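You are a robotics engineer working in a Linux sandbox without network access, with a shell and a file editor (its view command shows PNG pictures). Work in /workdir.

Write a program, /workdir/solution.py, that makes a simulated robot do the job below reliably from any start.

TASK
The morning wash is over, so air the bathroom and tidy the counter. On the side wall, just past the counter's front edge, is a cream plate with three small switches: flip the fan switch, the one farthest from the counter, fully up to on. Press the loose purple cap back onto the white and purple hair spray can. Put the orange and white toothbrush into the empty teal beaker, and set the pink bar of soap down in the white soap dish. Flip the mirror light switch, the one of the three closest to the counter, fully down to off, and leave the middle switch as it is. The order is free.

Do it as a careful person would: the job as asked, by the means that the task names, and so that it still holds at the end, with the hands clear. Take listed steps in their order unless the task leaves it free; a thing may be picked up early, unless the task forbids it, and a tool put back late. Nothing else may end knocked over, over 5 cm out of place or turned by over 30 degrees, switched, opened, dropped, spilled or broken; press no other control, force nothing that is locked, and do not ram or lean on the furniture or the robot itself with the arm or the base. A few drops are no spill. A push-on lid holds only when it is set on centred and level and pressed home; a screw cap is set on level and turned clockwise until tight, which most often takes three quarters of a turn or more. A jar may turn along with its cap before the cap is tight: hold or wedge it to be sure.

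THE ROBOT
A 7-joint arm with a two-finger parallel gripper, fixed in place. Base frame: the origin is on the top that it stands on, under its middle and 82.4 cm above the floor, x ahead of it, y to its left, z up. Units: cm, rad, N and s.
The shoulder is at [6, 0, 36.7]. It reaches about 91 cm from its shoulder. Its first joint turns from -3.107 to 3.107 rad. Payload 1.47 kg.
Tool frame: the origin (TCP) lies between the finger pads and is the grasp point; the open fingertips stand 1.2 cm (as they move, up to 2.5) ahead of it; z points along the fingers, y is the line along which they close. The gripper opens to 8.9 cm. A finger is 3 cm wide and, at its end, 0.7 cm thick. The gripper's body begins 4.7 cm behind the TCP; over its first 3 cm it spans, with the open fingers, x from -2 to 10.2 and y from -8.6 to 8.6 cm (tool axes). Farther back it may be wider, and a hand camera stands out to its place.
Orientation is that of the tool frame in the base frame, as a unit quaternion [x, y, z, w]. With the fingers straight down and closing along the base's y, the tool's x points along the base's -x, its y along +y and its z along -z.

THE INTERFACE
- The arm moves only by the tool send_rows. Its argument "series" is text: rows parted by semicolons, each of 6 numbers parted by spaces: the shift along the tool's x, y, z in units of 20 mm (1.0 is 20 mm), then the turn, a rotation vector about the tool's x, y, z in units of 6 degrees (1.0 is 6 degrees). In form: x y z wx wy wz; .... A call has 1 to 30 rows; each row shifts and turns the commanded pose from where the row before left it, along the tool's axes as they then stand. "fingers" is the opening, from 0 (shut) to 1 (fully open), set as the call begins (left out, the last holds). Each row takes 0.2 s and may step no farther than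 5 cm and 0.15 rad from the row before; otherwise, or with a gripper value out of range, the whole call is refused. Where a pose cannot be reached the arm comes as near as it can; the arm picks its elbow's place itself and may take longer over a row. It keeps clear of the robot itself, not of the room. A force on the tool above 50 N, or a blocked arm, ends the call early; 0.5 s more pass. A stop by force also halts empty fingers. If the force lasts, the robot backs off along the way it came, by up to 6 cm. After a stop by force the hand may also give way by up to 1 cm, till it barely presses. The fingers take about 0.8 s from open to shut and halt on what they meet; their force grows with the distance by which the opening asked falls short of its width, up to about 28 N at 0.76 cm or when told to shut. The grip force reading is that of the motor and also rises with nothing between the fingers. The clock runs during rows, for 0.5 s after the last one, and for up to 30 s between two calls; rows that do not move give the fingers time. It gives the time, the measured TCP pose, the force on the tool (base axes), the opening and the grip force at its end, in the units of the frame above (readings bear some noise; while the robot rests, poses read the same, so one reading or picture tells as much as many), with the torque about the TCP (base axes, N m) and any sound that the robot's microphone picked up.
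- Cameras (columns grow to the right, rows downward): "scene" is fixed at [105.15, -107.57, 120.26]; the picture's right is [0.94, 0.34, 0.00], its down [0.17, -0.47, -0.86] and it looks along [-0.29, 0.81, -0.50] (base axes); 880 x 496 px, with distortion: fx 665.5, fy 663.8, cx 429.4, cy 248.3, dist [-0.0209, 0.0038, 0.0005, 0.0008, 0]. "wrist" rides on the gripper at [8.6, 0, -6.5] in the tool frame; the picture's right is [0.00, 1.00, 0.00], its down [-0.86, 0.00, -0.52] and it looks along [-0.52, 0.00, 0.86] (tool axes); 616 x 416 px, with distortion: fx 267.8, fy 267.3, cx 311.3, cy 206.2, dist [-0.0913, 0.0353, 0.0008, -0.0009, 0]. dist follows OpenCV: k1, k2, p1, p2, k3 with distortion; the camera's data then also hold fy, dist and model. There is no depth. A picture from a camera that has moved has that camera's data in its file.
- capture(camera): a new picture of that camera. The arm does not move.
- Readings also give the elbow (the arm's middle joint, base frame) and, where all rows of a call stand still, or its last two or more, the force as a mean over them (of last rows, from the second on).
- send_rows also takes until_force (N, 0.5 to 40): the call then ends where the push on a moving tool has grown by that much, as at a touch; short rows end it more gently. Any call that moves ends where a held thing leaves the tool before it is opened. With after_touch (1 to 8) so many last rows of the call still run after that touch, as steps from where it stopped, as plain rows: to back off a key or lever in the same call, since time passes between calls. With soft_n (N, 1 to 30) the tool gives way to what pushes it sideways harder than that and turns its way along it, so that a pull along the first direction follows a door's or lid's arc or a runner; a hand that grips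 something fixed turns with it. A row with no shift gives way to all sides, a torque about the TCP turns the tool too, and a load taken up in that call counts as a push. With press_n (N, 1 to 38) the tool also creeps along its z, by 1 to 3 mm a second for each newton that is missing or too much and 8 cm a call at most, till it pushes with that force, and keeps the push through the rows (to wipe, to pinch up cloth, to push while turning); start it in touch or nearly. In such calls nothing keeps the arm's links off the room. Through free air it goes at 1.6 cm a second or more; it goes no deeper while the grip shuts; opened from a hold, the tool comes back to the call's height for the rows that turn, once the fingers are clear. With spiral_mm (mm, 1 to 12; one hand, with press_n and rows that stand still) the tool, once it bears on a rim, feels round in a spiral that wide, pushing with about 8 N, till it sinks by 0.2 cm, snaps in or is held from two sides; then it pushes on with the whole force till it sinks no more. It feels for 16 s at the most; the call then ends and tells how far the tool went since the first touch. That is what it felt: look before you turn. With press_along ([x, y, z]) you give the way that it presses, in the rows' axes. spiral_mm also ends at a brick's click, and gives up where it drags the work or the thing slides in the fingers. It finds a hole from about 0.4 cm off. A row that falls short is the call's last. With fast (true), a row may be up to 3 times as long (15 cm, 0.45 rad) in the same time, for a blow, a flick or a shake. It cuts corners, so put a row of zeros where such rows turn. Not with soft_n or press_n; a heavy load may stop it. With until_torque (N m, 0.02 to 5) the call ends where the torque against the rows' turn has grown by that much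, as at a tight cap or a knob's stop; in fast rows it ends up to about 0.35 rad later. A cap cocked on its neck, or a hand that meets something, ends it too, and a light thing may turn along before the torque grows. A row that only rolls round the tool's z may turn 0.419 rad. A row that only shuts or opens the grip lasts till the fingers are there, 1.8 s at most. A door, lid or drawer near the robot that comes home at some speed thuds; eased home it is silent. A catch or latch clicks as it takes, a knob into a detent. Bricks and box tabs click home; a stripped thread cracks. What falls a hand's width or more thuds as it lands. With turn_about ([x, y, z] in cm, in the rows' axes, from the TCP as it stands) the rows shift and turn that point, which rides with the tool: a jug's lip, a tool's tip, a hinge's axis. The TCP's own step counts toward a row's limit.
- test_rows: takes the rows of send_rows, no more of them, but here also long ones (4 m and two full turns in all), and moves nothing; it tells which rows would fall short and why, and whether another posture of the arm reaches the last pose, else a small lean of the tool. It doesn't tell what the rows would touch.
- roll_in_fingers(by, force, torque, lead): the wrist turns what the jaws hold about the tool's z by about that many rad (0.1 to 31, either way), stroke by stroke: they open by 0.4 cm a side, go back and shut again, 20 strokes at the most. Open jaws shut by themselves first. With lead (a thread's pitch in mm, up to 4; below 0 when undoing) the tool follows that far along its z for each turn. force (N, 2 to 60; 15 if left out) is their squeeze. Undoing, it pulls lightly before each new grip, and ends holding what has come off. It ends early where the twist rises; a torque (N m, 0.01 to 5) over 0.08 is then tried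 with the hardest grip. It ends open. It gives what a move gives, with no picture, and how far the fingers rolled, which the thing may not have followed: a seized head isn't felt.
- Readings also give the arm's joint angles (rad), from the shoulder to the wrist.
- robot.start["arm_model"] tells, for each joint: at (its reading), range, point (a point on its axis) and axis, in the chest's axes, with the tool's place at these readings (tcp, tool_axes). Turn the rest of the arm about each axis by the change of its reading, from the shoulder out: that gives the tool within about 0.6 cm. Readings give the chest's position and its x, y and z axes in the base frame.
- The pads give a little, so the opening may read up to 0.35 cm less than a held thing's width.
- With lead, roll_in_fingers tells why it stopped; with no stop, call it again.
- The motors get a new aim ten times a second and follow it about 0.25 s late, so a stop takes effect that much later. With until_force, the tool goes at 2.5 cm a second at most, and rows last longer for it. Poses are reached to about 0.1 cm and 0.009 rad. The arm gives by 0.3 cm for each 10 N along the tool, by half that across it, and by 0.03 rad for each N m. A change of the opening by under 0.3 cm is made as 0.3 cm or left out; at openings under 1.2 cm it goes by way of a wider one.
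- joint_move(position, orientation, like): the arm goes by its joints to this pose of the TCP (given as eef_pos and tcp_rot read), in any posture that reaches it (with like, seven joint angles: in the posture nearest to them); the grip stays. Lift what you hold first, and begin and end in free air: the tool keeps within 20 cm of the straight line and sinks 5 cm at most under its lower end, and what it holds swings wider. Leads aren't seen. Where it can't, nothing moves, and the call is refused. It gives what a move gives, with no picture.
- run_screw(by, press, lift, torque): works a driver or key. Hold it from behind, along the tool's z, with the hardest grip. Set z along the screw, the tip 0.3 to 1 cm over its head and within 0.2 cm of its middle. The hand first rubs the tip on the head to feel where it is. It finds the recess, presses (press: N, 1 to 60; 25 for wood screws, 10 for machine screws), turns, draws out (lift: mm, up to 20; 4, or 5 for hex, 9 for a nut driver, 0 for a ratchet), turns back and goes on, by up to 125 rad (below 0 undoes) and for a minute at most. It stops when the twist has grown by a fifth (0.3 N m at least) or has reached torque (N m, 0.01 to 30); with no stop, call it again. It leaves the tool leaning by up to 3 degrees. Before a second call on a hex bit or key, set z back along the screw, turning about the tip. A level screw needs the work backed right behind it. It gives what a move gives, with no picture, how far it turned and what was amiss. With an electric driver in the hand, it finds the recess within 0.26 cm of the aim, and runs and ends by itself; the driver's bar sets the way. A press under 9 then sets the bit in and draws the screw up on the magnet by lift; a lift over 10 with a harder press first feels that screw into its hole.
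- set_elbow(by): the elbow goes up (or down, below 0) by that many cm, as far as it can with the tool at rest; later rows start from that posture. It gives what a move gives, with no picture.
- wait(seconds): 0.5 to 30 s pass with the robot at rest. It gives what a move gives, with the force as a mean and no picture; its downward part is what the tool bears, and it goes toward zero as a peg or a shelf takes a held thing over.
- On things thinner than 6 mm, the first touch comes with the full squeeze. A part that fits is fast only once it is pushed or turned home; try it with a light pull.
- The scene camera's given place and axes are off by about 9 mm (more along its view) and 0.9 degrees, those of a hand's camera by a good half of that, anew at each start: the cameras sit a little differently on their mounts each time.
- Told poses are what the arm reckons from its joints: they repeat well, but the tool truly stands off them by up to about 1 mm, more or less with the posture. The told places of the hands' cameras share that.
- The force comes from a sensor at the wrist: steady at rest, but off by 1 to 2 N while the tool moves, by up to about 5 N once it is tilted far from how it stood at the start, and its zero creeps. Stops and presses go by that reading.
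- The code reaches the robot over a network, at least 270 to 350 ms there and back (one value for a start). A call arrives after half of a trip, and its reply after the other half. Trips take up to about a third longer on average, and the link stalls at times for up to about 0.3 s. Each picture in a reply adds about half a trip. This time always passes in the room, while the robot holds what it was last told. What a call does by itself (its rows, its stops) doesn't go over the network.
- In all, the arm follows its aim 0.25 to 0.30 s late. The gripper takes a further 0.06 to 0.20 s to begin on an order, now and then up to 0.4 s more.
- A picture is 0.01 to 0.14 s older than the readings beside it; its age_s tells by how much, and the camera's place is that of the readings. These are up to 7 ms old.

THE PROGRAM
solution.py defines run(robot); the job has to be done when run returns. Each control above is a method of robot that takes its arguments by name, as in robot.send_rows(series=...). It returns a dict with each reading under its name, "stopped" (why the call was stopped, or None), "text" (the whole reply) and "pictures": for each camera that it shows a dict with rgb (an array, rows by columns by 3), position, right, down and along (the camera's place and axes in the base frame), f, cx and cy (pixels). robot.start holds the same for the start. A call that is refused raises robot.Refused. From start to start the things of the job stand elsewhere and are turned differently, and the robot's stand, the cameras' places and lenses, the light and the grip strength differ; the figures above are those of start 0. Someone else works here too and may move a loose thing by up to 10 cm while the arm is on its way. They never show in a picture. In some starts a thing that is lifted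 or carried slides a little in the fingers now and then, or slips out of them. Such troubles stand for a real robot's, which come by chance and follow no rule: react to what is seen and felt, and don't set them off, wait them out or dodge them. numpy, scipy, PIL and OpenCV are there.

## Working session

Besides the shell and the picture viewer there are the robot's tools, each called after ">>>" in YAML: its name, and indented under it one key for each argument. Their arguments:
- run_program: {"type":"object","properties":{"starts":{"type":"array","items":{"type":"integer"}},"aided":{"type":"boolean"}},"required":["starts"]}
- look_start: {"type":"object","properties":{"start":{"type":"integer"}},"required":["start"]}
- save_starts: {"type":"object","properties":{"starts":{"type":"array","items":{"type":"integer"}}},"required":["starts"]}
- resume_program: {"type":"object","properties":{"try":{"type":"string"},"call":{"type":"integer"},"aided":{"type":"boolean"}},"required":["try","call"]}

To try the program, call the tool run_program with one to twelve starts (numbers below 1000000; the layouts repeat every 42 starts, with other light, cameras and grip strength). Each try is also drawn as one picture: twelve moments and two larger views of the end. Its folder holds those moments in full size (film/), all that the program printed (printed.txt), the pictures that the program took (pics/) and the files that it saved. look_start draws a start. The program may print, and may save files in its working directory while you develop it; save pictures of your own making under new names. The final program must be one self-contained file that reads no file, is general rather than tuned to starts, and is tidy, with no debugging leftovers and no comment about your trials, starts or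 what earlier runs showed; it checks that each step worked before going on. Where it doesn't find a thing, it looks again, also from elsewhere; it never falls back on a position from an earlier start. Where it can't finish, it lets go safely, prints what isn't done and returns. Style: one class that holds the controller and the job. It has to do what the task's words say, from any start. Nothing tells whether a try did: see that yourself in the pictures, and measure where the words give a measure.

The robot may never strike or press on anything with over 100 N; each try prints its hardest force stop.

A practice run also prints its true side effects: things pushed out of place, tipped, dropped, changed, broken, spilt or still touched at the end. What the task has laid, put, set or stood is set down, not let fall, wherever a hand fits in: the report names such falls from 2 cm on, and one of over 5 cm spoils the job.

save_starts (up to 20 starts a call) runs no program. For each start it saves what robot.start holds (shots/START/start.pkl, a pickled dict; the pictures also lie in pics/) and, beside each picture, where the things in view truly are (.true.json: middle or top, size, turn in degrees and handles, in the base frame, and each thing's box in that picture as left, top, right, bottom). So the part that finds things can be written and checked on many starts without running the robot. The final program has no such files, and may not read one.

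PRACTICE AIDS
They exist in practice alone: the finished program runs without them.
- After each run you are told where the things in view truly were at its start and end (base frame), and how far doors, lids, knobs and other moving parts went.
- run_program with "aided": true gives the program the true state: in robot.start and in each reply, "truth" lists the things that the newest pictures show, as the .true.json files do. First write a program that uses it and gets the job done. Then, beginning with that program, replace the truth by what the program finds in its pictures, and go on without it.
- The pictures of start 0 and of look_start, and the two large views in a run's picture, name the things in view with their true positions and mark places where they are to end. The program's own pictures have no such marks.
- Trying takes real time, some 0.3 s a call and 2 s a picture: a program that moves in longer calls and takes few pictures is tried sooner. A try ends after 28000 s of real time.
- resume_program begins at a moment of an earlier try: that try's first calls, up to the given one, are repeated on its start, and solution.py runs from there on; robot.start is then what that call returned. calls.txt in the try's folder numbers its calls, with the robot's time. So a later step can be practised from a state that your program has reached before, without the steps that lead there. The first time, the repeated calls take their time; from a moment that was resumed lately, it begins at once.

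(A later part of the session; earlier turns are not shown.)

```bash
cd /workdir; cat src/a_base.py src/b_see.py
```

```text
"""Air the bathroom and tidy the counter: two switches, the spray can's cap, the soap and the toothbrush.

Lengths are in cm and angles in rad. A pose is a pair (position, rotation matrix) in the base frame.
The room frame lies on the counter's level under the middle switch: x points into the side wall and
y runs along that wall toward the counter.
"""
import contextlib
import itertools
from types import SimpleNamespace

import cv2
import numpy as np
from scipy.optimize import least_squares
from scipy.spatial.transform import Rotation

UP = np.array([0.0, 0.0, 1.0])
FLAT = np.array([1.0, 1.0, 0.0])
NO_CHANGE = np.zeros(3), np.eye(3)

# The robot.
SHOULDER = np.array([6.0, 0.0, 36.7])
UPPER_ARM = np.array([5.25, 0.0, 29.3])
FOREARM = np.array([-7.75, 0.0, 34.25])
HAND = np.array([-7.6, 0.0, 24.68])
STRAIGHT_ELBOW = 0.3998
LIMITS = np.array([[-3.05, 3.05], [-2.02, 2.05], [-3.05, 3.05], [-0.05, 3.06], [-3.05, 3.05], [-1.65, 3.10],
                   [-3.05, 3.05]])
FULL_GAP = 8.9
FULL_STRETCH = 94.0
CAMERA_PLACE = np.array([8.6, 0.0, -6.5])
CAMERA_LEAN = 0.542
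STAND = ((-14.3, -14.0, -9), (14.3, 22.5, 10.5))
MAST = (-11.0, 17.0)

# The room, in its own frame. The hand keeps out of the boxes: wall, backsplash, sockets and the things at the back.
COUNTER_EDGE = 16.2
KEEP_OUT = (((0.6, -200, -200), (200, 200, 200)), ((-1.3, COUNTER_EDGE, -9), (9, 200, 10)),
            ((-5.5, 50, -9), (9, 200, 22)), ((-59, 43.5, -9), (-33, 200, 4.2)), ((-62, 52, -9), (-36, 200, 9)),
            ((-200, 64, -9), (9, 200, 24)), ((-200, 80, -9), (9, 200, 200)))
SWITCH_PITCH = 4.6
SWITCH_HEIGHT = 32.6
LEVER_SWING = 0.454

# The loose things: half length, half width and height. The toothbrush has its head at +x.
SIZE = {"cap": (2.4, 2.4, 4.3), "can": (2.4, 2.4, 15.4), "beaker": (3.65, 3.65, 10.0),
        "soap": (4.35, 2.85, 3.0), "dish": (6.25, 4.5, 2.4), "brush": (9.5, 0.75, 1.7)}
ROUND = ("cap", "can", "beaker")
CAP_SEAT = 12.3
DISH_FLOOR = 0.9
BEAKER_FLOOR = 0.4
HOME = {"cap": "can", "soap": "dish", "brush": "beaker"}
# The opening on the way to each thing, the one that lets it go, and those that tell that it is held.
APPROACH_GAP = {"cap": 6.4, "soap": 7.2, "brush": 2.8, "beaker": FULL_GAP}
RELEASE_GAP = {"cap": 6.2, "soap": 5.95, "brush": 3.0, "beaker": 8.6}
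HELD_GAP = {"cap": (3.7, 5.1), "soap": (4.9, 6.1), "brush": (0.25, 1.7), "beaker": (6.0, 7.6)}
# The hand and its load travel above this height. Things that are to stay are shifted by no more than NUDGE.
CRUISE = 19.0
NUDGE = 3.8

# Views of the counter: the camera's place (ahead, left, up), its yaw and its pitch from straight down. Ahead is
# toward the side wall, and counts from the shoulder for the near views and from that wall for the far ones.
NEAR_VIEWS = ((46, 0, 39, -0.5, -0.55), (48, 1, 40, 1.25, -0.55), (46, -2, 45, -1.1, 0.4), (48, -10, 50, -0.3, 0.85))
FAR_VIEWS = ((-30, -5, 45, 1.25, 0.5), (-22, -4, 42, 0, -0.1), (-36, -1, 45, -1.0, -0.3))
# The share of its outline that a picture bears out when a thing is well seen. Against that, a fit counts as a
# sighting above SEEN, and the thing counts as gone below GONE.
WELL_SEEN = {"cap": 0.8, "can": 0.75, "beaker": 0.8, "soap": 0.8, "dish": 0.9, "brush": 0.68, "plate": 0.7}
SEEN, GONE = 0.7, 0.55
# Colours, each bounded by lines a * red + b * blue > least over the log ratios to green: (a, b, least, ramp).
TINTS = {"purple": ((0, 1, 0.25, 0.4), (1, -0.1, -0.03, 0.1)),
         "teal": ((-1, 0, 0.13, 0.24), (-0.2, 1, -0.2, 0.1), (0, -1, -0.25, 0.1)),
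         "pink": ((1, 0.8, 0.13, 0.24), (0, 1, -0.17, 0.1), (0.7, -1, -0.03, 0.1)),
         "orange": ((1, 0.15, 0.17, 0.26), (-0.2, -1, 0.05, 0.1)),
         "floor": ((1, -0.5, 0.27, 0.2),)}


class Setback(Exception):
    """A step went wrong, or things are no longer as they were planned for."""


class Refusal(Setback):
    """The robot declined a move, and nothing has moved."""


def unit(v):
    v = np.asarray(v, float)
    return v / np.maximum(np.linalg.norm(v, axis=-1, keepdims=True), 1e-9)


def wrap(angle):
    return (angle + np.pi) % (2 * np.pi) - np.pi


def grid(*axes):
    return [a.ravel() for a in np.meshgrid(*axes, indexing="ij")]


def spin(axis, angle):
    """Rotation matrices about the axis numbered 0, 1 or 2."""
    angle = np.asarray(angle, float)
    i, j = (axis + 1) % 3, (axis + 2) % 3
    R = np.zeros(angle.shape + (3, 3))
    R[..., axis, axis] = 1
    R[..., i, i] = R[..., j, j] = np.cos(angle)
    R[..., j, i] = np.sin(angle)
    R[..., i, j] = -np.sin(angle)
    return R


def turned(vector):
    return Rotation.from_rotvec(vector).as_matrix()


def turn_between(first, second):
    return Rotation.from_matrix(first.T @ second).as_rotvec()


def frame(z, x):
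    z = unit(z)
    x = unit(x - z * (x @ z))
    return np.column_stack([x, np.cross(z, x), z])


def pointing(yaw, tilt):
    """Fingers down with the camera on the side of yaw, then swung toward that side by tilt."""
    return spin(2, yaw) @ spin(1, -np.asarray(tilt)) @ np.diag([1.0, -1.0, -1.0])


def compose(outer, inner):
    return outer[0] + (outer[1] @ inner[0][..., None])[..., 0], outer[1] @ inner[1]


def invert(pose):
    return -pose[1].T @ pose[0], pose[1].T


def stacked(poses):
    return tuple(np.array(part) for part in zip(*poses))


def picked(poses, index):
    return poses[0][index], poses[1][index]


def raised(pose, height):
    return pose[0] + np.multiply.outer(height, UP), pose[1]


def resting(name, spot, yaw, tip=0.0):
    """The pose of a thing that rests on a spot, turned by yaw and tipped over by a number of quarter turns."""
    _, width, height = SIZE[name]
    R = spin(2, yaw) @ spin(1, np.multiply(tip, np.pi / 2))
    return raised((spot - R[..., 2] * height / 2, R), np.where(np.mod(tip, 2), width, height / 2))


def is_upright(pose):
    return pose[1][2, 2] > 0.9


def bearing(point):
    return np.arctan2(point[..., 1], point[..., 0] - SHOULDER[0])


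def heading(R):
    return np.arctan2(R[1, 0], R[0, 0])


def arm_at(q):
    """The tool's position and orientation, the elbow and the wrist at the joint angles q."""
    turns = list(itertools.accumulate((spin(1 if i % 2 else 2, q[..., i]) for i in range(7)), np.matmul))
    elbow = SHOULDER + turns[2] @ UPPER_ARM
    wrist = elbow + turns[3] @ FOREARM
    return wrist + turns[5] @ HAND, turns[6] @ spin(2, np.pi), elbow, wrist


def postures(p, R, samples=41):
    """For each tool pose the most relaxed joint angles, and their strain (inf: out of reach)."""
    q7 = np.linspace(-2.9, 2.9, samples)
    R6 = R[:, None] @ spin(2, -q7 - np.pi)
    wrist = p[:, None] - R6 @ HAND - SHOULDER
    upper, fore = np.linalg.norm(UPPER_ARM), np.linalg.norm(FOREARM)
    bend = ((wrist ** 2).sum(-1) - upper ** 2 - fore ** 2) / (2 * upper * fore)
    q4 = STRAIGHT_ELBOW + np.arccos(np.clip(bend, -1, 1))
    in_forearm = spin(1, -q4) @ UPPER_ARM + FOREARM
    in_hand = np.einsum("...ji,...j->...i", R6, wrist)
    sine = -in_hand[..., 1] / in_forearm[..., 0]
    possible = np.tile((abs(bend) <= 1) & (abs(sine) <= 1), 4)
    twist = np.arcsin(np.clip(sine, -1, 1))
    angles = []
    for q5 in (twist, wrap(np.pi - twist)):
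        q6 = wrap(np.arctan2(in_forearm[..., 0] * np.cos(q5), in_forearm[..., 2])
                  - np.arctan2(in_hand[..., 0], in_hand[..., 2]))
        R3 = R6 @ spin(1, -q6) @ spin(2, -q5) @ spin(1, -q4)
        for s in (1, -1):
            q1 = np.arctan2(s * R3[..., 1, 2], s * R3[..., 0, 2])
            q2 = s * np.arccos(np.clip(R3[..., 2, 2], -1, 1))
            q3 = np.arctan2(s * R3[..., 2, 1], -s * R3[..., 2, 0])
            angles.append(np.stack([q1, q2, q3, q4, q5, q6, q7 + 0 * q4], -1))
    q = np.concatenate(angles, 1)
    margin = np.minimum(q - LIMITS[:, 0], LIMITS[:, 1] - q).min(-1)
    strain = (0.5 * wrap(q[..., 0] - bearing(p)[:, None]) ** 2 + q ** 2 @ [0, 0, 0.5, 0, 0.2, 0, 0.05]
              + 4 * np.clip(0.4 - margin, 0, 1) + 5 * np.clip(0.85 - q[..., 3], 0, 1))
    strain[~possible | (margin < 0.05)] = np.inf
    return q[np.arange(len(p)), strain.argmin(1)], strain.min(1)


def fingertip(gap):
    """How far the fingertips stand ahead of the TCP at this opening."""
    return np.sqrt(5.5 ** 2 - (gap / 2 - 0.87) ** 2) - 2.96


def finger_balls(gap):
    """Balls (x, y, z, radius) that fill the fingers, in the tool frame."""
    tip = fingertip(gap)
    return np.array([(x, s * (gap / 2 + 0.35), tip - 0.35, 0.35) for s in (1, -1) for x in (-1.15, 0, 1.15)]
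                    + [(x, s * (gap / 2 + 0.6), tip - z, 0.65) for s in (1, -1) for x in (-0.9, 0.9)
                       for z in (1.7, 3.0, 4.3)])


def hand_balls(gap):
    """Balls that fill the rest of the hand: links, body, camera and wrist."""
    links = np.linspace((gap / 2 + 0.8, fingertip(gap) - 4.9), (4.7 + 0.355 * gap, -3.7 - 0.38 * gap), 5)
    balls = [(x, s * y, z, 0.9) for s in (1, -1) for x in (-0.4, 0.4) for y, z in links]
    for z, half in ((-5.2, 1.8), (-8, 2.3), (-11, 2.9), (-14, 3.2)):
        balls += [(x, y, z, 0.5) for x in (-half, half) for y in (-4.6, -2.3, 0, 2.3, 4.6)]
        balls += [(0, y, z, 0.5) for y in (-4.7, 4.7)]
    balls += [(-4.8, y, z, 1.0) for y in (-1.2, 1.2) for z in (-8.7, -11)]
    balls += [(9.2, 0, -7.5, 1.9), (6.3, 0, -9.7, 1.2), (0, -4.6, -16.5, 1.2)] + [(0, 0, z, 4.0) for z in (-17, -21, -25)]
    return np.array(balls)


def thing_balls(name):
    """Balls that fill a loose thing, in its own frame."""
    length, width, height = SIZE[name]
    if name == "brush":
        return np.array([(x, 0, 0.7, 0.7) for x in np.linspace(-8.8, 8.8, 12)])
    around = np.arange(12) * np.pi / 6
    bulge = 1.0 if name in ROUND else 0.6
    x, y = (np.sign(v) * abs(v) ** bulge for v in (np.cos(around), np.sin(around)))
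    return np.array([((length - 0.5) * a, (width - 0.5) * b, z, 0.5) for a, b in zip(x, y) for z in (0.5, height - 0.5)])


def box_distance(points, low, high):
    d = np.maximum(np.asarray(low) - points, points - np.asarray(high))
    return np.linalg.norm(np.maximum(d, 0), axis=-1) + np.minimum(d.max(-1), 0)


def post_distance(points, foot, radius, top):
    side = np.hypot(points[..., 0] - foot[0], points[..., 1] - foot[1]) - radius
    above = points[..., 2] - top
    return np.hypot(np.maximum(side, 0), np.maximum(above, 0)) + np.minimum(np.maximum(side, above), 0)


def new_view(picture):
    """A picture of the hand's camera, freed of distortion, with the camera's pose."""
    height, width = picture["rgb"].shape[:2]
    lens = np.array([[picture["f"], 0, picture["cx"]], [0, picture["fy"], picture["cy"]], [0, 0, 1]])
    wide = lens + [[0, 0, 36], [0, 0, 24], [0, 0, 0]]
    u, v = cv2.initUndistortRectifyMap(lens, np.array(picture["dist"], float), None, wide, (width + 72, height + 48),
                                       cv2.CV_32FC1)
    rgb = cv2.remap(picture["rgb"], u, v, cv2.INTER_CUBIC, borderMode=cv2.BORDER_REPLICATE)
    axes = np.column_stack([picture["right"], picture["down"], picture["along"]])
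    return SimpleNamespace(rgb=rgb, lens=wide, pose=(np.array(picture["position"], float), axes), fields={},
                           clear=np.uint8((u > 2) & (u < width - 3) & (v > 2) & (v < height - 3)))


def project(view, points):
    """The pixels of points, and their depths."""
    seen = (points - view.pose[0]) @ (view.lens @ view.pose[1].T).T
    return seen[..., :2] / np.maximum(seen[..., 2:], 0.01), seen[..., 2]


def sample(image, pixels):
    flat = np.float32(pixels).reshape(-1, pixels.shape[-2], 2).clip(-9, 9999)
    return cv2.remap(image, flat, None, cv2.INTER_LINEAR).reshape(pixels.shape[:-1] + image.shape[2:])


def log_colours(view):
    """Brightness, and red and blue against green, all on a log scale, so that light and shade matter little."""
    red, green, blue = np.log(cv2.GaussianBlur(np.float32(view.rgb), (0, 0), 0.7) + 12).transpose(2, 0, 1)
    return (red + green + blue) / 3, red - green, blue - green


def tint(view, colour):
    """For each pixel, from 0 to 1, how surely it has this colour."""
    if colour not in view.fields:
        _, red, blue = log_colours(view)
        sides = [0.5 + (a * red + b * blue - least) / ramp for a, b, least, ramp in TINTS[colour]]
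        view.fields[colour] = np.min(sides, 0).clip(0, 1)
    return view.fields[colour]


def edge_field(view, colour, blur):
    """A vector for each pixel that is of unit length on an edge and fades within blur pixels of it.

    With a colour it points out of the patches of that colour; without, it has twice the angle of any edge's normal.
    """
    if (colour, blur) not in view.fields:
        if blur:
            field = cv2.GaussianBlur(edge_field(view, colour, 0), (0, 0), blur) * np.float32(2.5 * blur + 0.5)
        elif colour:
            field = -np.dstack(np.gradient(tint(view, colour))[::-1])
        else:
            slopes = np.array(np.gradient(np.array(log_colours(view)), axis=(1, 2)))
            grain = np.median(np.hypot(*slopes)[:, view.clear > 0], axis=1)
            slopes /= np.hypot(2.2 * grain, 0.007)[:, None, None]
            dy, dx = np.take_along_axis(slopes, np.hypot(*slopes).argmax(0)[None, None], 1)[:, 0]
            crest = cv2.Canny(np.int16(100 * dx), np.int16(100 * dy), 60, 100, L2gradient=True) > 0
            field = np.dstack([dx ** 2 - dy ** 2, 2 * dx * dy]) * (crest / (dx ** 2 + dy ** 2 + 1))[..., None]
        view.fields[colour, blur] = np.float32(field if blur else field * view.clear[..., None])
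    return view.fields[colour, blur]


def mount_error(views):
    """How the camera truly sits on the hand, as a pose in its told frame: so that rays to matched features meet."""
    sift, found = cv2.SIFT_create(contrastThreshold=0.012, enable_precise_upscale=True), []
    for view in views:
        spots, looks = sift.detectAndCompute(cv2.cvtColor(view.rgb, cv2.COLOR_RGB2GRAY), view.clear)
        found.append((unit(np.array([(*spot.pt, 1) for spot in spots]) @ np.linalg.inv(view.lens).T), looks))
    told = stacked([view.pose for view in views])
    matches = [(i, j, found[i][0][best.queryIdx], found[j][0][best.trainIdx])
               for i, j in itertools.combinations(range(len(views)), 2) if np.linalg.norm(told[0][i] - told[0][j]) > 4
               for best, second in cv2.BFMatcher().knnMatch(found[i][1], found[j][1], k=2)
               if best.distance < 0.8 * second.distance]
    i, j, first, second = stacked(matches)
    usual = np.repeat([1.5, 0.03], 3)

    def misses(error):
        p, R = compose(told, (error[:3], turned(error[3:])))
        a, b, baseline = (R[i] @ first[..., None])[..., 0], (R[j] @ second[..., None])[..., 0], p[j] - p[i]
        spread = np.sqrt((np.cross(a, baseline) ** 2 + np.cross(b, baseline) ** 2).sum(1))
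        return views[0].lens[0, 0] * (np.cross(a, b) * baseline).sum(1) / spread

    def refined(error):
        for limit, scale in ((14, 2), (3, 0.7), (1.5, 0.3)):
            good = abs(misses(error)) < limit
            error = least_squares(lambda e: np.r_[misses(e)[good], e / usual], error, loss="cauchy", f_scale=scale,
                                  x_scale=usual).x
        return error

    guesses = np.vstack([np.zeros(6), np.eye(6)[:3], -np.eye(6)[:3]])
    error = min(map(refined, guesses), key=lambda e: np.log1p(np.minimum(misses(e) ** 2 / 0.09, 25)).sum())
    return error[:3], turned(error[3:])


def counter_edge(views):
    """The line on the counter's level beyond which the floor shows: its heading with the counter on the left, how
    far to the left of the shoulder it runs, and what length of it is seen."""
    x, y = np.meshgrid(np.arange(-30, 90, 0.5), np.arange(-80, 80, 0.5), indexing="ij")
    pixels = [project(view, SHOULDER * FLAT + np.dstack([x, y, 0 * x]))[0] for view in views]
    floor = np.fmax.reduce([np.where(sample(view.clear, at), sample(tint(view, "floor"), at), np.nan)
                            for view, at in zip(views, pixels)])
    dx, dy = np.nan_to_num(np.gradient(floor))

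    def best_line(angle):
        c, s = np.cos(angle), np.sin(angle)
        strips = np.bincount(np.int32(4 * (y * c - x * s) + 600.5).ravel(), (dx * s - dy * c).ravel() / 2, 1200)
        lengths = np.convolve(strips, np.hanning(11), "same")[440:580]
        return lengths.max(), angle, lengths.argmax() / 4 - 40

    angle = max(map(best_line, np.radians(np.arange(-100, 101, 1.5))))[1]
    length, angle, left = max(map(best_line, angle + np.radians(np.arange(-2, 2, 0.1))))
    return angle, left, length


def ring(length, width, corner, z, x=0.0):
    """Points round a level rectangle with rounded corners, given by its half sides."""
    angle = (np.arange(32) + 0.5) * np.pi / 16
    c, s = np.cos(angle), np.sin(angle)
    return np.c_[x + np.sign(c) * (length - corner) + corner * c, np.sign(s) * (width - corner) + corner * s, z + 0 * c]


def lathe(*profile):
    return np.vstack([ring(r, r, r, z) for r, z in profile])


def rod(z, *profile):
    """Points round a rod that lies along x, from its half width and half height at places along it."""
    return np.vstack([ring(1, 1, 1, 0)[::2, [2, 0, 1]] * [0, width, height] + [x, 0, z] for x, width, height in profile])


def outline(points, pixels, count):
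    """Evenly spread marks on the outline of a convex part: points of the part, and the outward normals in the picture."""
    corners = cv2.convexHull(np.float32(pixels), returnPoints=False)[:, 0]
    corners = np.r_[corners, corners[0]]
    sides = np.diff(pixels[corners], axis=0)
    lengths = np.linalg.norm(sides, axis=1) + 1e-6
    ends = np.cumsum(lengths)
    along = (np.arange(count) + 0.5) * ends[-1] / count
    i = np.searchsorted(ends, along)
    share = ((ends[i] - along) / lengths[i])[:, None]
    return share * points[corners[i]] + (1 - share) * points[corners[i + 1]], sides[i, ::-1] * [1, -1] / lengths[i, None]


def support(view, marks, poses, slack):
    """For each pose, how many of the marks lie on fitting edges of the picture, give or take slack cm."""
    total = np.zeros(len(poses[0]))
    for points, normals, colour in marks:
        pixels, depth = project(view, poses[0][:, None] + points @ poses[1].transpose(0, 2, 1))
        blur = 2 ** int(np.clip(np.log2(slack * view.lens[0, 0] / max(depth.mean(), 1)) + 0.5, 0, 4))
        u, v = normals.T
        wanted = normals if colour else np.c_[u * u - v * v, 2 * u * v]
        total += (sample(edge_field(view, colour, blur), pixels) * wanted).sum(-1).clip(-0.3, 1).sum(1)
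    return total


# What is seen of each thing: convex parts, each with its points, its colour (None: any edge) and its number of marks.
PARTS = {
    "cap": [(lathe((1.4, 0), (2.15, 4.3)), "purple", 32), (lathe((2.2, 0), (2.2, 4.3)), None, 40)],
    "can": [(lathe((2.3, 0), (2.3, 11.45), (1.85, 13.55)), None, 60), (lathe((1.5, 14.2)), None, 24),
            (lathe((0.8, 15.15)), None, 16)],
    "beaker": [(lathe((2.65, 0), (3.65, 10)), "teal", 56), (lathe((3.52, 10)), None, 28)],
    "soap": [(np.vstack([ring(4.42 - inset, 2.85 - inset, 2.35 - inset, z)
                         for inset, z in ((1, 0), (0.3, 0.5), (0, 1.5), (0.3, 2.5), (1, 3))]), "pink", 56)],
    "dish": [(ring(6.2, 4.45, 2.45, 2.5), None, 64)]
    + [(ring(0.05, 2.2, 0.05, 0.7, x), None, 6) for x in (-3.1, -1.04, 1.04, 3.1)],
    "brush": [(rod(0.8, (-6.9, 0.72, 0.45), (-4, 0.84, 0.55), (-0.1, 0.6, 0.4)), "orange", 36),
              (rod(0.8, (0, 0.5, 0.35), (6.4, 0.3, 0.25)), None, 14), (rod(0.9, (6.5, 0.5, 0.6), (9.3, 0.5, 0.6)), None, 12)],
    "plate": [(ring(8.2, 5.83, 0.1, -0.2)[:, [2, 0, 1]], None, 60)]
    + [(ring(0.36, 0.36, 0.36, -0.2, y)[:, [2, 0, 1]] + 4.76 * UP, None, 10) for y in (-4.66, 0, 4.66)],
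    "lever": [(np.transpose(grid(ends, (-0.41, 0.41), (-0.35, 0.35))), None, 10) for ends in ((-2.3, -0.5), (-2.3,))],
}
```

```bash
cd /workdir; cat src/c_arm.py src/c2_look.py
```

```text
class BathroomJob:
    """Holds the robot's controller, what is known of the room, and the steps of the job."""

    def __init__(self, robot):
        self.robot = robot
        self.reading = robot.start
        self.mount_error = NO_CHANGE
        self.room = None
        self.switch_height = SWITCH_HEIGHT
        self.things = {}
        self.last_seen = {}
        self.false_alarms = dict.fromkeys(SIZE, 0)
        self.lost = set()
        self.stowed = set()
        self.cap_locked = False
        self.nudged = set()
        self.balked = []
        self.held = None
        self.grip = None

    # ---- The arm ----

    @property
    def tool(self):
        return np.array(self.reading["eef_pos"]), Rotation.from_quat(self.reading["tcp_rot"]).as_matrix()

    @property
    def joints(self):
        return np.array(self.reading["joint angles"])

    @property
    def gap(self):
        return self.reading["opening"]

    def command(self, control, **arguments):
        """Give the robot an order; tells whether it was stopped. Notices a held thing that is gone."""
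        try:
            self.reading = getattr(self.robot, control)(**arguments)
        except self.robot.Refused as refusal:
            raise Refusal(f"the robot refused a move ({refusal})") from None
        name = self.held
        if name and not HELD_GAP[name][0] < self.gap < HELD_GAP[name][1]:
            self.held = None
            self.forget(name, self.tool[0])
            raise Setback(f"the {name} slipped out of the fingers")
        return bool(self.reading["stopped"])

    def rest(self, seconds=0.5):
        """Let the arm settle; gives the mean force on the tool."""
        self.command("wait", seconds=seconds)
        return np.array(self.reading["ft_force"])

    def set_gap(self, gap):
        self.command("send_rows", series="0 0 0 0 0 0", fingers=float(np.clip(gap / FULL_GAP, 0, 1)))
        self.rest()

    def glide(self, *poses, pace=1.5, touch=None, **options):
        """Go straight through the poses, by pace cm a row; tells whether a force stopped the tool."""
        rows, (p0, R0) = [], self.tool
        for p, R in poses:
            turn = turn_between(R0, R)
            count = max(1, int(np.ceil(max(np.linalg.norm(p - p0) / pace, np.linalg.norm(turn) / 0.07))))
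            for i in range(count):
                shift = (R0 @ turned(turn * i / count)).T @ (p - p0) / count
                rows.append(" ".join(f"{v:.4f}" for v in np.r_[shift / 2, turn / count / np.radians(6)]))
            p0, R0 = p, R
        if touch:
            options["until_force"] = touch
        stopped = any(self.command("send_rows", series="; ".join(rows[i:i + 30]), **options)
                      for i in range(0, len(rows), 30))
        self.rest()
        return stopped

    def bear_down(self, *poses):
        """Press lightly downward while going through the poses; gives the force on the tool at the end."""
        self.glide(*poses, pace=0.4, press_n=5.5, press_along=(-self.tool[1][2]).tolist())
        return self.rest(1.0)

    def is_at(self, pose, slack):
        p, R = self.tool
        return np.linalg.norm(p - pose[0]) < slack and np.linalg.norm(turn_between(R, pose[1])) < slack / 8

    def move(self, *poses, pace=0.5, touch=6):
        """Go through the poses without touching anything, and make sure that the last one is reached."""
        stopped = self.glide(*poses, pace=pace, touch=touch)
        if not stopped and not self.is_at(poses[-1], 0.15) and self.is_at(poses[-1], 2.0):
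            stopped = self.glide(poses[-1], pace=pace, touch=touch)
        if stopped or not self.is_at(poses[-1], 0.5):
            self.balked.append(poses[-1])
            raise Setback("the hand met something on its way" if stopped else "the arm fell short of its aim")

    def swing(self, q, halvings=4):
        """Go by the joints to these joint angles. A step that is refused is made in two halves."""
        p, R = arm_at(q)[:2]
        try:
            if self.command("joint_move", position=p.tolist(), orientation=Rotation.from_matrix(R).as_quat().tolist(),
                            like=q.tolist()):
                raise Setback("the arm was stopped on its way")
        except Refusal:
            if not halvings:
                raise
            self.swing((self.joints + q) / 2, halvings - 1)
            self.swing(q, halvings - 1)

    def moving_balls(self):
        """Balls that fill the hand and what it holds, in the tool frame."""
        balls = [finger_balls(self.gap), hand_balls(self.gap)]
        if self.held:
            load = thing_balls(self.held)
            balls.append(np.c_[self.grip[0] + load[:, :3] @ self.grip[1].T, load[:, 3]])
        return np.vstack(balls)

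    def rise(self):
        """Go straight up till the hand and its load are above all that stands on the counter."""
        (p, R), balls = self.tool, self.moving_balls()
        lift = CRUISE - (p[2] + balls[:, :3] @ R[2] - balls[:, 3]).min()
        if lift > 3:
            self.glide(raised(self.tool, 3), pace=0.5, touch=15)
        if lift > 1.5:
            self.glide(raised((p, R), lift))

    def travel(self, goal):
        """Bring the tool, with whatever it holds, to a pose in free air, and the arm into a relaxed posture."""
        end, strain = postures(*stacked([goal]), 121)
        if not np.isfinite(strain[0]):
            raise Setback("a pose is out of reach")
        self.rise()
        self.balked.append(goal)
        for q in self.route(self.joints, end[0]):
            self.swing(q)
        self.balked.pop()
        self.rest()

    def route(self, start, end):
        """Postures that lead from start to end. The arm lifts and folds on the way as much as it needs to."""
        t = np.linspace(0, 1, 25)[:, None]
        balls, best = self.moving_balls(), (-np.inf, None)
        detours = zip(*grid((0, 0.1, 0.2, 0.35, 0.5, 0.8, -0.25, -0.5, -0.8), (0, 0.2, 0.5, -0.3, -0.7)))
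        for lift, fold in sorted(detours, key=lambda detour: np.abs(detour).sum()):
            q = start + t * (end - start) + np.sin(np.pi * t) * [0, -lift, 0, fold, 0, 0, 0]
            q = np.clip(q, LIMITS[:, 0], LIMITS[:, 1])
            p, R = arm_at(q)[:2]
            height = (p[:, None, 2] + R[:, 2] @ balls[:, :3].T - balls[:, 3]).min(1)
            room = np.min([self.clearance(p, R, balls, self.things), self.arm_clearance(q, {}),
                           height - CRUISE + 5], 0)
            if room.min() > best[0]:
                steps = max(1 + int(abs(end - start).max() / 1.2), 4 if lift or fold else 1)
                best = room.min(), q[np.linspace(0, 24, steps + 1).astype(int)[1:]]
            if room.min() > min(3.0, room[0] - 0.3, room[-1] - 0.3):
                break
        if best[0] < min(0.5, room[0] - 0.3):
            raise Setback("there is no free way for the arm")
        return best[1]

    # ---- Room to move ----

    def others(self, *names):
        return {name: pose for name, pose in self.things.items() if name not in names}

    def distance(self, points, things):
        """How far points are from the robot's own base, from the fixtures and from the given things."""
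        found = [box_distance(points, *STAND), post_distance(points, SHOULDER, 7, 42),
                 post_distance(points, MAST, 5, 120)]
        if self.room is not None:
            in_room = (points - self.room[0]) @ self.room[1]
            found += [box_distance(in_room, *box) for box in KEEP_OUT]
        for name, (p, R) in things.items():
            length, width, height = SIZE[name]
            if name in ROUND and is_upright((p, R)):
                found.append(post_distance(points, p, width, p[2] + height))
            else:
                found.append(box_distance((points - p) @ R, (-length, -width, 0), (length, width, height)))
        return np.min(found, 0)

    def clearance(self, p, R, balls, things, floor=True):
        """For each pose, the room that balls riding on it have."""
        points = p[:, None] + balls[:, :3] @ R.transpose(0, 2, 1)
        room = self.distance(points, things)
        return ((np.minimum(room, points[..., 2]) if floor else room) - balls[:, 3]).min(1)

    def arm_clearance(self, q, things):
        """For each posture, the room that wrist, forearm and elbow have."""
        elbow, wrist = arm_at(q)[2:]
        forearm = wrist[:, None] + np.linspace(0, 1, 6)[:, None] * (elbow - wrist)[:, None]
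        return np.minimum(self.distance(forearm, things), forearm[..., 2]).min(1) - 5.5

    def effort(self, poses, gap, things, lift):
        """How hard it is to come straight down to each tool pose from lift above it; inf where it can't be done."""
        room = np.minimum(self.clearance(*poses, hand_balls(gap), things),
                          self.clearance(*poses, finger_balls(gap), things, floor=False))
        cost, ok = np.full(len(room), np.inf), room > 0.4
        if ok.any():
            p, R = picked(poses, ok)
            (low, strain), (high, strain_high) = postures(p, R), postures(p + lift * UP, R)
            room = np.min([room[ok], self.arm_clearance(low, things), self.arm_clearance(high, things)], 0)
            total = (np.maximum(strain, strain_high) + 2 * np.clip(abs(high - low).max(1) - 1.1, 0, 9)
                     + 1.5 * np.clip(2.2 - room, 0, 9) ** 2)
            for p0, R0 in self.balked:
                total += 5 * (np.linalg.norm((p - p0) * FLAT, axis=1) < 2.5) * ((R * R0).sum((1, 2)) > 2.9)
            cost[ok] = np.where(room > 0.4, total, np.inf)
        return cost

    # ---- Seeing ----

    def view_of(self, picture):
        """The view in a picture just taken, with what the hand and its load hide struck out."""
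        view = new_view(picture)
        view.pose = compose(view.pose, self.mount_error)
        (p, R), balls = self.tool, np.vstack([finger_balls(self.gap), hand_balls(self.gap)])
        for pixel, depth, radius in zip(*project(view, p + balls[:, :3] @ R.T), balls[:, 3]):
            if depth > 3:
                cv2.circle(view.clear, np.int32(pixel).tolist(), int((radius + 0.45) * view.lens[0, 0] / depth), 0, -1)
        for points, _, _ in PARTS[self.held] if self.held else ():
            p, R = compose(self.tool, self.grip)
            hull = cv2.convexHull(np.int32(project(view, p + points @ R.T)[0].clip(-3000, 3000)))
            cv2.polylines(cv2.fillConvexPoly(view.clear, hull, 0), [hull], True, 0, 24)
        return view

    def capture(self):
        return self.view_of(self.robot.capture(camera="wrist")["pictures"]["wrist"])

    def marks(self, name, pose, view, things=None):
        """The marks on a thing's outlines, part by part; if things are given, only those that are in plain sight."""
        (p, R), found = pose, []
        for points, colour, count in PARTS[name]:
            pixels, depth = project(view, p + points @ R.T)
            if depth.min() < 2:
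                continue
            points, normals = outline(points, pixels, count)
            placed = p + points @ R.T
            shown = sample(view.clear, project(view, placed)[0]) > 0
            if things is not None and shown.any():
                rays = placed + np.linspace(0.02, 0.75, 32)[:, None, None] * (view.pose[0] - placed)
                shown &= self.distance(rays, things).min(0) > 0.15
            if shown.any():
                found.append((points[shown], normals[shown], colour))
        return found

    def fit(self, name, pose, views, things, steps=(0.8, 0.4, 0.15, 0.05)):
        """Fit a thing to the views from a pose nearby.

        Gives the pose, how well the visible marks bear it out, and how many whole outlines they amount to.
        """
        for step in steps:
            span = np.arange(-2, 3) * step
            x, y, w = grid(span, span, (0.0,) if name in ROUND and abs(pose[1][2, 2]) > 0.9 else span)
            z, yaw = (w, 0 * w) if name == "plate" else (0 * w, w / SIZE[name][0])
            poses = pose[0] + np.c_[x, y, z], spin(2, yaw) @ pose[1]
            marks = [self.marks(name, pose, view, things) for view in views]
            score = sum(support(view, seen, poses, 0.6 * step) for view, seen in zip(views, marks))
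            pose = picked(poses, (score - 0.01 * (x ** 2 + y ** 2 + w ** 2)).argmax())
        count = sum(len(part[0]) for seen in marks for part in seen)
        score = sum(support(view, seen, stacked([pose]), 0.1)[0] for view, seen in zip(views, marks))
        return pose, score / max(count, 1) / WELL_SEEN[name], count / sum(part[2] for part in PARTS[name])

    def search(self, name, views, things, height=0.0):
        """Look for a thing at a height all over the counter. Gives the pose that the views bear out best, or None."""
        (origin, axes), colour = self.room, PARTS[name][0][1]
        turn = 0.1 if name in ROUND else 2 * np.pi if name == "brush" else np.pi
        x, y = grid(np.arange(-6, 6.1), np.arange(-6, 6.1))
        rough = []
        for cell in zip(*grid(np.arange(-81, 0, 12), np.arange(COUNTER_EDGE + 6, 60, 12), [height])):
            middle = origin + axes @ cell
            spots = middle + np.c_[x, y, 0 * x] @ axes.T
            spots = spots[self.distance(spots + UP, things) > min(SIZE[name][1], 2) - 1.5]
            useful = [view for view in views if len(spots) and (not colour or sample(
                tint(view, colour), project(view, spots + 0.6 * SIZE[name][2] * UP)[0]).max() > 0.5)]
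            for R in spin(2, np.arange(0, turn, np.pi / 12)) if useful else ():
                poses = spots, np.tile(R, (len(spots), 1, 1))
                score = sum(support(view, self.marks(name, (middle, R), view), poses, 0.5) for view in useful)
                rough.append((score.max(), picked(poses, score.argmax())))
        fits = [self.fit(name, pose, views, things) for _, pose in sorted(rough, key=lambda found: -found[0])[:10]]
        self.note("search", name, height, *max(((f[1], f[2]) for f in fits if f[2] > 0.75), default=(0, 0)))
        fits = [(quality * share / (share + 0.5), pose) for pose, quality, share in fits if quality > SEEN and share > 0.75]
        return max(fits, key=lambda found: found[0])[1] if fits else None

    def recognise(self, name, views):
        """Find a thing in the views, in its home or on the counter. Tells whether it is there."""
        pose, home = None, self.things.get(HOME.get(name))
        self.things.pop(name, None)
        if name in ("cap", "can") and not self.held == "cap":
            on_can = self.search("cap", views, self.others("cap", "can"), CAP_SEAT)
            if on_can:
                self.things.update(cap=on_can, can=raised(on_can, -CAP_SEAT))
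                return True
        elif name == "soap" and home:
            pose, quality, share = self.fit(name, raised(home, DISH_FLOOR), views, self.others("dish"))
            self.note("in dish", quality, share, (pose[0] - home[0]) @ home[1])
            pose = pose if quality > GONE and share > 0.6 else None
        elif name == "brush" and home:
            mouth = home[0] + lathe(*[(r, SIZE["beaker"][2]) for r in np.sqrt(np.arange(0.2, 10, 0.4))])
            if self.note("orange", max(sample(tint(view, "orange") * view.clear, project(view, mouth)[0]).mean() for view in views)) > 0.02:
                pose = home[0] + SIZE["brush"][0] * UP, spin(1, -np.pi / 2)
        pose = pose or self.search(name, views, self.things)
        if pose:
            self.things[name] = pose
        return name in self.things

    def forget(self, name, place):
        """A thing is no longer where it was known to be; it will be looked for around this place."""
        for gone in [name] + [inside for inside in self.stowed if HOME[inside] == name]:
            self.things.pop(gone, None)
            self.last_seen[gone] = place * FLAT

    def look(self):
        """Take a view, and bring what is known of the things near the hand up to date."""
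        view = self.capture()
        for name, known in self.others(*self.stowed).items():
            if np.linalg.norm(known[0] - view.pose[0]) < 42:
                pose, quality, share = self.fit(name, known, [view], self.others(name))
                self.note("look", name, quality, share, pose[0] - known[0])
                if quality > SEEN and share > 0.7:
                    self.things[name] = pose
                elif share > 0.35 and quality < GONE * 0.75 ** self.false_alarms[name]:
                    self.forget(name, known[0])
        return view

    def check_beaker(self):
        """Make sure that the beaker's colour shows between the fingers, where it is to surround the held brush."""
        view, place = self.capture(), self.things["beaker"][0]
        hull = cv2.convexHull(np.int32(project(view, place + PARTS["beaker"][0][0])[0].clip(-3000, 3000)))
        teal = tint(view, "teal") * cv2.fillConvexPoly(np.zeros_like(view.clear), hull, 1)
        middle = int(view.lens[0, 2])
        if self.note("teal", teal[:, middle - 25:middle + 25].sum()) < 200 and not self.false_alarms["beaker"]:
            self.forget("beaker", place)
            raise Setback("the beaker is no longer where it was")

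    # ---- Going to look ----

    def views_from(self, origin, along, vantages):
        """Views from vantages, which are given in a level frame with this origin and heading."""
        views = []
        for *place, yaw, pitch in vantages:
            R = pointing(along + yaw, pitch + CAMERA_LEAN)
            with contextlib.suppress(Setback):
                self.travel((origin + spin(2, along) @ place - R @ CAMERA_PLACE, R))
                views.append(self.capture())
        return views

    def go_over(self, spot, side=UP):
        """Bring the camera to where it has a clear view of a spot on the counter, as nearly from this side as it can."""
        yaw, slant = grid(np.arange(12) * np.pi / 6, np.linspace(-0.6, 0.6, 7))
        R, balls = pointing(yaw, slant - 0.2 + CAMERA_LEAN), self.moving_balls()
        height = np.maximum(33, CRUISE + 1 - (R[:, 2] @ (balls[:, :3] - CAMERA_PLACE).T - balls[:, 3]).min(1))
        sight = height[:, None] * (UP - np.tan(slant)[:, None] * spin(2, yaw)[:, :, 0])
        p = spot * FLAT + sight - R @ CAMERA_PLACE
        q, strain = postures(p, R)
        tall = {name: pose for name, pose in self.things.items() if np.linalg.norm((pose[0] - spot) * FLAT) > 3}
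        leeway = self.distance(spot * FLAT + np.linspace(0.15, 0.8, 10)[:, None, None] * sight, tall).min(0)
        cost = (self.effort((p, R), self.gap, self.things, 0) - 10 * unit(sight) @ side + 0.6 * np.clip(4 - leeway, 0, 9)
                + 0.3 * abs(q - self.joints).max(1))
        self.travel(picked((p, R), cost.argmin()))

    def find(self, name):
        """Look for a thing from above: first where it was last, then all along the counter. Tells whether it is found."""
        origin, axes = self.room
        sweep = [origin + axes @ (x, y, 0) for y in (28, 46) for x in (-12, -32, -52)]
        missed = name not in self.things
        last = self.last_seen.get(name, sweep[0]) if missed else self.things[name][0] * FLAT
        for spot in [last] + sorted(sweep, key=lambda spot: np.linalg.norm(spot - last)):
            try:
                self.go_over(spot)
            except Setback as setback:
                self.note("no view", name, str(setback))
                continue
            if self.recognise(name, [self.look()]):
                self.false_alarms[name] += missed and np.linalg.norm(self.things[name][0] - last) < 0.7
                return True
        return False

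    def find_missing(self):
        """Look for every thing whose place isn't known, other than those already sought in vain."""
        for name in SIZE:
            if name not in {*self.things, *self.lost, self.held} and not self.find(name):
                self.lost.add(name)

    def find_room(self, views):
        """Place the room by the counter's front edge and the switch plate. Tells whether both are seen."""
        along, left, length = counter_edge(views)
        axes = spin(2, along)
        starts = [SHOULDER * FLAT + axes @ (ahead, left - COUNTER_EDGE, SWITCH_HEIGHT) for ahead in range(55, 105, 2)]
        fits = [self.fit("plate", (start, axes), views, None) for start in starts]
        (p, R), quality, share = max(fits, key=lambda found: found[1] * min(found[2], 1))
        self.note("room", length, quality, share)
        if length > 18 and quality > SEEN and share > 0.7:
            self.room, self.switch_height = (p * FLAT, R), p[2]
        return self.room is not None

    def survey(self):
        """Find the room and the things in it, and learn from the same views how the camera sits on the hand."""
        self.mount_error = NO_CHANGE
        foot, views = SHOULDER * FLAT, [self.capture()]
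        for yaw in (-0.7, 0.5, -1.7):
            if counter_edge(views)[2] < 18:
                views += self.views_from(foot, yaw, [(38, 0, 50, 0, 0)])
        along, _, length = counter_edge(views)
        if length < 18:
            raise Setback("the counter's edge is not to be seen")
        views = self.views_from(foot, along, NEAR_VIEWS)
        if len(views) < 2:
            raise Setback("the arm can't get to where it sees the counter")
        for vantage in ((50, -20, 45, -0.2, 1.1), (50, -5, 48, -0.6, 1.0)):
            if not self.find_room(views):
                views += self.views_from(foot, along, [vantage])
        if not self.find_room(views):
            raise Setback("the switch plate is not to be seen")
        toward_wall = self.room[1][:, 0]
        views += self.views_from(foot + toward_wall * ((self.room[0] - foot) @ toward_wall), along, FAR_VIEWS)
        self.mount_error = mount_error(views)
        for view in views:
            view.pose = compose(view.pose, self.mount_error)
        self.find_room(views)
        for name in ("beaker", "can", "dish", "cap", "soap", "brush"):
            self.recognise(name, views)

    def lever_state(self, lever):
        """Look at the plate from close by, place it anew, and tell whether a lever is up (1) or down (-1)."""
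        for aside, above in ((0.1, 7), (-0.15, 9), (0.25, 4)):
            plate = raised(self.room, self.switch_height)
            reach = np.linalg.norm((plate[0] - SHOULDER) * FLAT)
            vantage = min(reach - 24, 72), 0, self.switch_height + above, aside * lever, 1.2
            for view in self.views_from(SHOULDER * FLAT, bearing(plate[0]), [vantage]):
                (p, R), quality, share = self.fit("plate", plate, [view], None, (0.4, 0.3, 0.12, 0.04))
                up, down = (support(view, self.marks("lever", pose, view), stacked([pose]), 0.05)[0] / 20 for pose in
                            ((p + SWITCH_PITCH * lever * R[:, 1], R @ spin(1, way * LEVER_SWING)) for way in (1, -1)))
                self.note("lever", quality, share, up, down, (p - plate[0]) @ R)
                if quality > SEEN and share > 0.6 and abs(up - down) > 0.15:
                    self.room, self.switch_height = (p * FLAT, R), p[2]
                    return 1 if up > down else -1
        raise Setback("the lever can't be made out")
```

```bash
cd /workdir; cat src/d_plan.py
```

```text
    # ---- Choosing grips and places ----

    @staticmethod
    def holds(name):
        """The tool poses, in the thing's frame, that grip it, and how much each is to be avoided."""
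        if name == "cap":
            tilt, height = grid(np.radians(np.arange(-20, 61, 5)), (4.0, 4.7))
            return (np.outer(height, UP), pointing(0 * tilt, tilt)), 0.5 * tilt ** 2 + 0.6 * (height - 4.0)
        if name == "beaker":
            tilt = np.radians(np.arange(-15, 61, 15))
            return (np.outer(9.3 + 0 * tilt, UP), pointing(0 * tilt, tilt)), 0.5 * tilt ** 2
        if name == "soap":
            along, side, tilt = grid((0.0,), (0.0,), np.radians(np.arange(-30, 49, 6)))
            lowest, gap, inset, avoid = 0.55 - 0.4 * abs(tilt), 5.5, 0.9, 1.5 * tilt ** 2
        else:
            along, side, tilt = grid((-5, -2.5, 0, 3, 4, 5), (0, np.pi), np.radians((-30, -20, 0, 20, 30, 40, 50)))
            lowest, gap, inset, avoid = 0.0, 1.0, 0.5, 0.5 * tilt ** 2 + 0.3 * (along == 3)
        R = pointing(side, tilt)
        # The spot of the pads that is to meet the thing lies toward the corner that hangs lowest.
        spot = np.outer(np.clip(4 * tilt, -1, 1), [inset - 1.5, 0, 0]) + (fingertip(gap) - inset) * UP
        x = along - (R @ spot[..., None])[:, 0, 0]
        return (np.c_[x, 0 * x, lowest + fingertip(gap) * np.cos(tilt) + 1.5 * abs(np.sin(tilt))], R), avoid

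    @staticmethod
    def alike(name, pose):
        """The poses that leave a thing looking as it does in this one."""
        yaw = np.arange(0, 2 * np.pi, np.pi / 18 if name in ROUND else 2 * np.pi if name == "brush" else np.pi)
        return np.tile(pose[0], (len(yaw), 1)), pose[1] @ spin(2, yaw)

    @staticmethod
    def nearest_alike(name, pose, wanted):
        """The pose that looks like this one and is turned most nearly as wanted."""
        R = pose[1].T @ wanted
        yaw = np.arctan2(R[1, 0] - R[0, 1], R[0, 0] + R[1, 1])
        yaw = yaw if name in ROUND else 0 if name == "brush" else np.pi * np.round(yaw / np.pi)
        return pose[0], pose[1] @ spin(2, yaw)

    def homes(self, name, things):
        """The poses in which a thing is put away."""
        if name == "cap":
            return self.alike(name, raised(things["can"], CAP_SEAT))
        if name == "soap":
            return self.alike(name, raised(things["dish"], DISH_FLOOR))
        lean, yaw = grid((-0.2, 0.0, 0.2), np.arange(18) * np.pi / 9)
        R = spin(2, yaw) @ spin(1, lean - np.pi / 2)
        foot = things["beaker"][0] + BEAKER_FLOOR * UP - 4 * R[:, :, 0] * FLAT
        return foot + R @ [SIZE["brush"][0], 0, -0.5], R

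    def handling(self, name, things, poses, holds, home=False):
        """How hard it is to take or leave a thing with each of the holds (rows) at each of the poses (columns)."""
        around = {other: pose for other, pose in things.items() if other != name}
        beside = {other: pose for other, pose in around.items() if not home or other != HOME[name]}
        h, i = grid(np.arange(len(holds[0])), np.arange(len(poses[0])))
        tools = compose(picked(poses, i), picked(holds, h))
        cost = self.effort(tools, (RELEASE_GAP if home else APPROACH_GAP)[name], around if name == "brush" else beside,
                           CRUISE - CAP_SEAT * (home and name == "cap"))
        cost[abs(tools[1][:, 2, 1]) > 0.05] = np.inf
        return (cost + 0.5 * (1 + tools[1][:, 2, 2]) ** 2).reshape(len(holds[0]), -1)

    def homing(self, name, things):
        """For each hold, how hard it is to put the thing away with it."""
        holds, cost = self.holds(name)
        if name == "brush":
            cost = np.where(holds[0][:, 0] + 1.8 * holds[1][:, 0, 2] > 2.2, cost, np.inf)
        ok = np.isfinite(cost)
        cost[ok] += self.handling(name, things, self.homes(name, things), picked(holds, ok), True).min(1)
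        return cost

    def picking(self, name, things):
        """For each hold, how hard it is to take the thing with it, and the thing's pose that goes with that."""
        starts = self.alike(name, things[name])
        cost = self.handling(name, things, starts, self.holds(name)[0])
        if self.clearance(*stacked([things[name]]), thing_balls(name), {}, floor=False)[0] < -0.2:
            cost += np.inf
        return cost.min(1), picked(starts, cost.argmin(1))

    def fits(self, name, poses, things):
        """The room that a thing has in each pose on the counter: from the others, and from the counter's edge."""
        around = {other: pose for other, pose in things.items() if other != name}
        from_edge = (poses[0] - self.room[0]) @ self.room[1][:, 1] - COUNTER_EDGE
        return np.minimum(self.clearance(*poses, thing_balls(name), around, floor=False), from_edge - 3.5)

    def free_spots(self, name, any_way_up=False):
        """Poses in which a thing could be laid down, at the few most open spots of the counter."""
        x, y = grid(np.arange(-80, -5, 2.0), np.arange(COUNTER_EDGE + 6, 41, 2.0))
        p = self.room[0] + np.c_[x, y, 0 * x] @ self.room[1].T
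        radius = np.linalg.norm((p - SHOULDER) * FLAT, axis=1)
        worth = (np.minimum(self.distance(p + UP, self.others(name)), 7) + np.minimum(y - COUNTER_EDGE, 12) / 2
                 + np.minimum(self.distance(p + 9 * UP, self.others(name)), 13) - abs(radius - 48) / 6)
        spots = []
        for _ in range(3):
            spots.append(p[worth.argmax()])
            worth[np.linalg.norm(p - spots[-1], axis=1) < 9] = -np.inf
        i, yaw, tip = grid(np.arange(3), np.arange(18) * np.pi / 9, np.arange(4 if any_way_up else 1))
        poses = resting(name, np.array(spots)[i], yaw, tip)
        return picked(poses, self.fits(name, poses, self.things) > 1.2)

    def shifts(self, name):
        """The poses to which a thing can be shifted along the counter."""
        start = self.things[name]
        length, angle = grid((5, 8, 12) if name in HOME else (NUDGE,), np.arange(16) * np.pi / 8)
        steps = length[:, None] * spin(2, angle)[:, :, 0]
        R = np.tile(start[1], (len(steps), 1, 1))
        room = np.min([self.fits(name, (start[0] + share * steps, R), self.things) for share in (0.35, 0.7, 1)], 0)
        ok = room > min(0.6, self.fits(name, stacked([start]), self.things)[0])
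        return list(zip(start[0] + steps[ok], R[ok]))

    def pushing(self, name, goal):
        """How hard it is to bring a flat thing to the goal with the shut fingers, and their pose in its frame.

        They go behind the slippery soap, and onto the floor of the dish.
        """
        start, inside = self.things[name], name == "dish"
        way = unit((goal[0] - start[0]) @ start[1])
        behind, yaw, tilt = grid((0.0, -1.2) if inside else np.arange(4.5, 11), np.arange(12) * np.pi / 6,
                                 (0, 0.35, 0.7, -0.35, -0.7))
        R = pointing(np.arctan2(way[1], way[0]) + yaw, tilt)
        p = -behind[:, None] * way - R[:, :, 2] * (fingertip(0) - 0.8)
        p[:, 2] = (DISH_FLOOR if inside else 0.4) + fingertip(0) * np.cos(tilt) + 1.5 * abs(np.sin(tilt))
        cost = 0.1 * abs(behind) + 0.5 * tilt ** 2 + (not inside) * (abs(np.sin(2 * yaw)) + 0.5 * np.cos(yaw) ** 2)
        cost += self.effort(compose(start, (p, R)), 0, self.others(name) if inside else self.things, CRUISE)
        cost += self.effort(compose(goal, (p + 2 * way * (not inside), R)), 0, self.others(name), CRUISE)
        return cost.min() / 2, picked((p, R), cost.argmin())

    def righting(self, wanted=1):
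        """The first of the moves that set a fallen cap upright. Each takes it across or end to end, turns it by a
        quarter at the most, and lays it on an open spot of the counter."""
        tilt = np.radians(np.arange(-180, 180, 10))
        R = np.vstack([pointing(0 * tilt, tilt), pointing(0, -np.pi / 2) @ spin(2, [np.pi / 2, -np.pi / 2])])
        holds = np.outer(SIZE["cap"][2] / 2 - 0.9 * R[:, 2, 2], UP) - R[:, :, 2], R
        starts, spots = self.alike("cap", self.things["cap"]), self.free_spots("cap", any_way_up=True)
        picking, there = (self.handling("cap", self.things, poses, holds) for poses in (starts, spots))
        to_go = np.where(abs(spots[1][:, 2, 2] - wanted) < 0.1, 0, np.inf)
        for _ in range(2):
            to_go = np.minimum(to_go, 4 + (there + (there + to_go).min(1, initial=np.inf)[:, None]).min(0))
        total = picking.min(1)[:, None] + there + to_go
        if not np.isfinite(total).any():
            raise Setback("the hand has no room to set the fallen cap upright")
        h, s = np.unravel_index(total.argmin(), total.shape)
        self.note("plan", "cap", "right", "%d:%d" % (h, round(spots[1][s, 2, 2])), total.min())
        return self.lay_down, "cap", picked(starts, picking[h].argmin()), picked(holds, h), picked(spots, s)

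    def plan(self, name):
        """The next move toward putting a thing away, as (what to do, to which thing, its pose, the hold, the goal).

        Where the thing or its home is hemmed in, the move only makes room.
        """
        if name == "cap" and not is_upright(self.things[name]):
            return self.righting()
        holds, avoid = self.holds(name)
        picking, starts = self.picking(name, self.things)
        homing = self.homing(name, self.things)
        h = (picking + homing).argmin()
        cost, best = picking[h] + homing[h], (self.put_home, name, picked(starts, h), picked(holds, h), None)
        if cost > 6 and np.isfinite(picking.min()) and np.isfinite(homing.min()):
            spots = self.free_spots(name)
            there = self.handling(name, self.things, spots, holds)
            total = (picking + avoid)[:, None] + there + (there + homing[:, None]).min(0) + 1
            if total.size and total.min() < cost:
                h, s = np.unravel_index(total.argmin(), total.shape)
                cost, best = total.min(), (self.lay_down, name, picked(starts, h), picked(holds, h), picked(spots, s))
        for other in ("soap", "dish") if name == "soap" else ("beaker",):
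            if cost < 9 or other in self.nudged or other not in self.things:
                continue
            options = []
            for goal in self.shifts(other):
                things = {**self.things, other: goal}
                after = self.picking(name, things)[0] + (self.homing(name, things) if other == "dish" else homing)
                options.append((after.min() + 0.15 * np.linalg.norm(goal[0] - self.things[other][0]) + 2, goal))
            for after, goal in sorted(options, key=lambda option: option[0])[:12]:
                if after < cost:
                    extra, move = self.shifting(other, goal)
                    if after + extra < cost:
                        cost, best = after + extra, move
        self.note("plan", name, best[0].__name__, best[1], cost)
        if not np.isfinite(cost):
            raise Setback(f"the hand has no room to bring the {name} to the {HOME[name]}")
        return best

    def shifting(self, name, goal):
        """How hard it is to shift a thing along the counter to the goal, and the move that does it."""
        if name not in ROUND:
            cost, hold = self.pushing(name, goal)
            return cost, (self.push, name, self.things[name], hold, goal)
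        holds, avoid = self.holds(name)
        starts, goals = self.alike(name, self.things[name]), self.alike(name, goal)
        cost = avoid[:, None] + sum(self.handling(name, self.things, poses, holds) for poses in (starts, goals))
        h, i = np.unravel_index(cost.argmin(), cost.shape)
        return cost.min() / 2, (self.slide, name, picked(starts, i), picked(holds, h), picked(goals, i))
```

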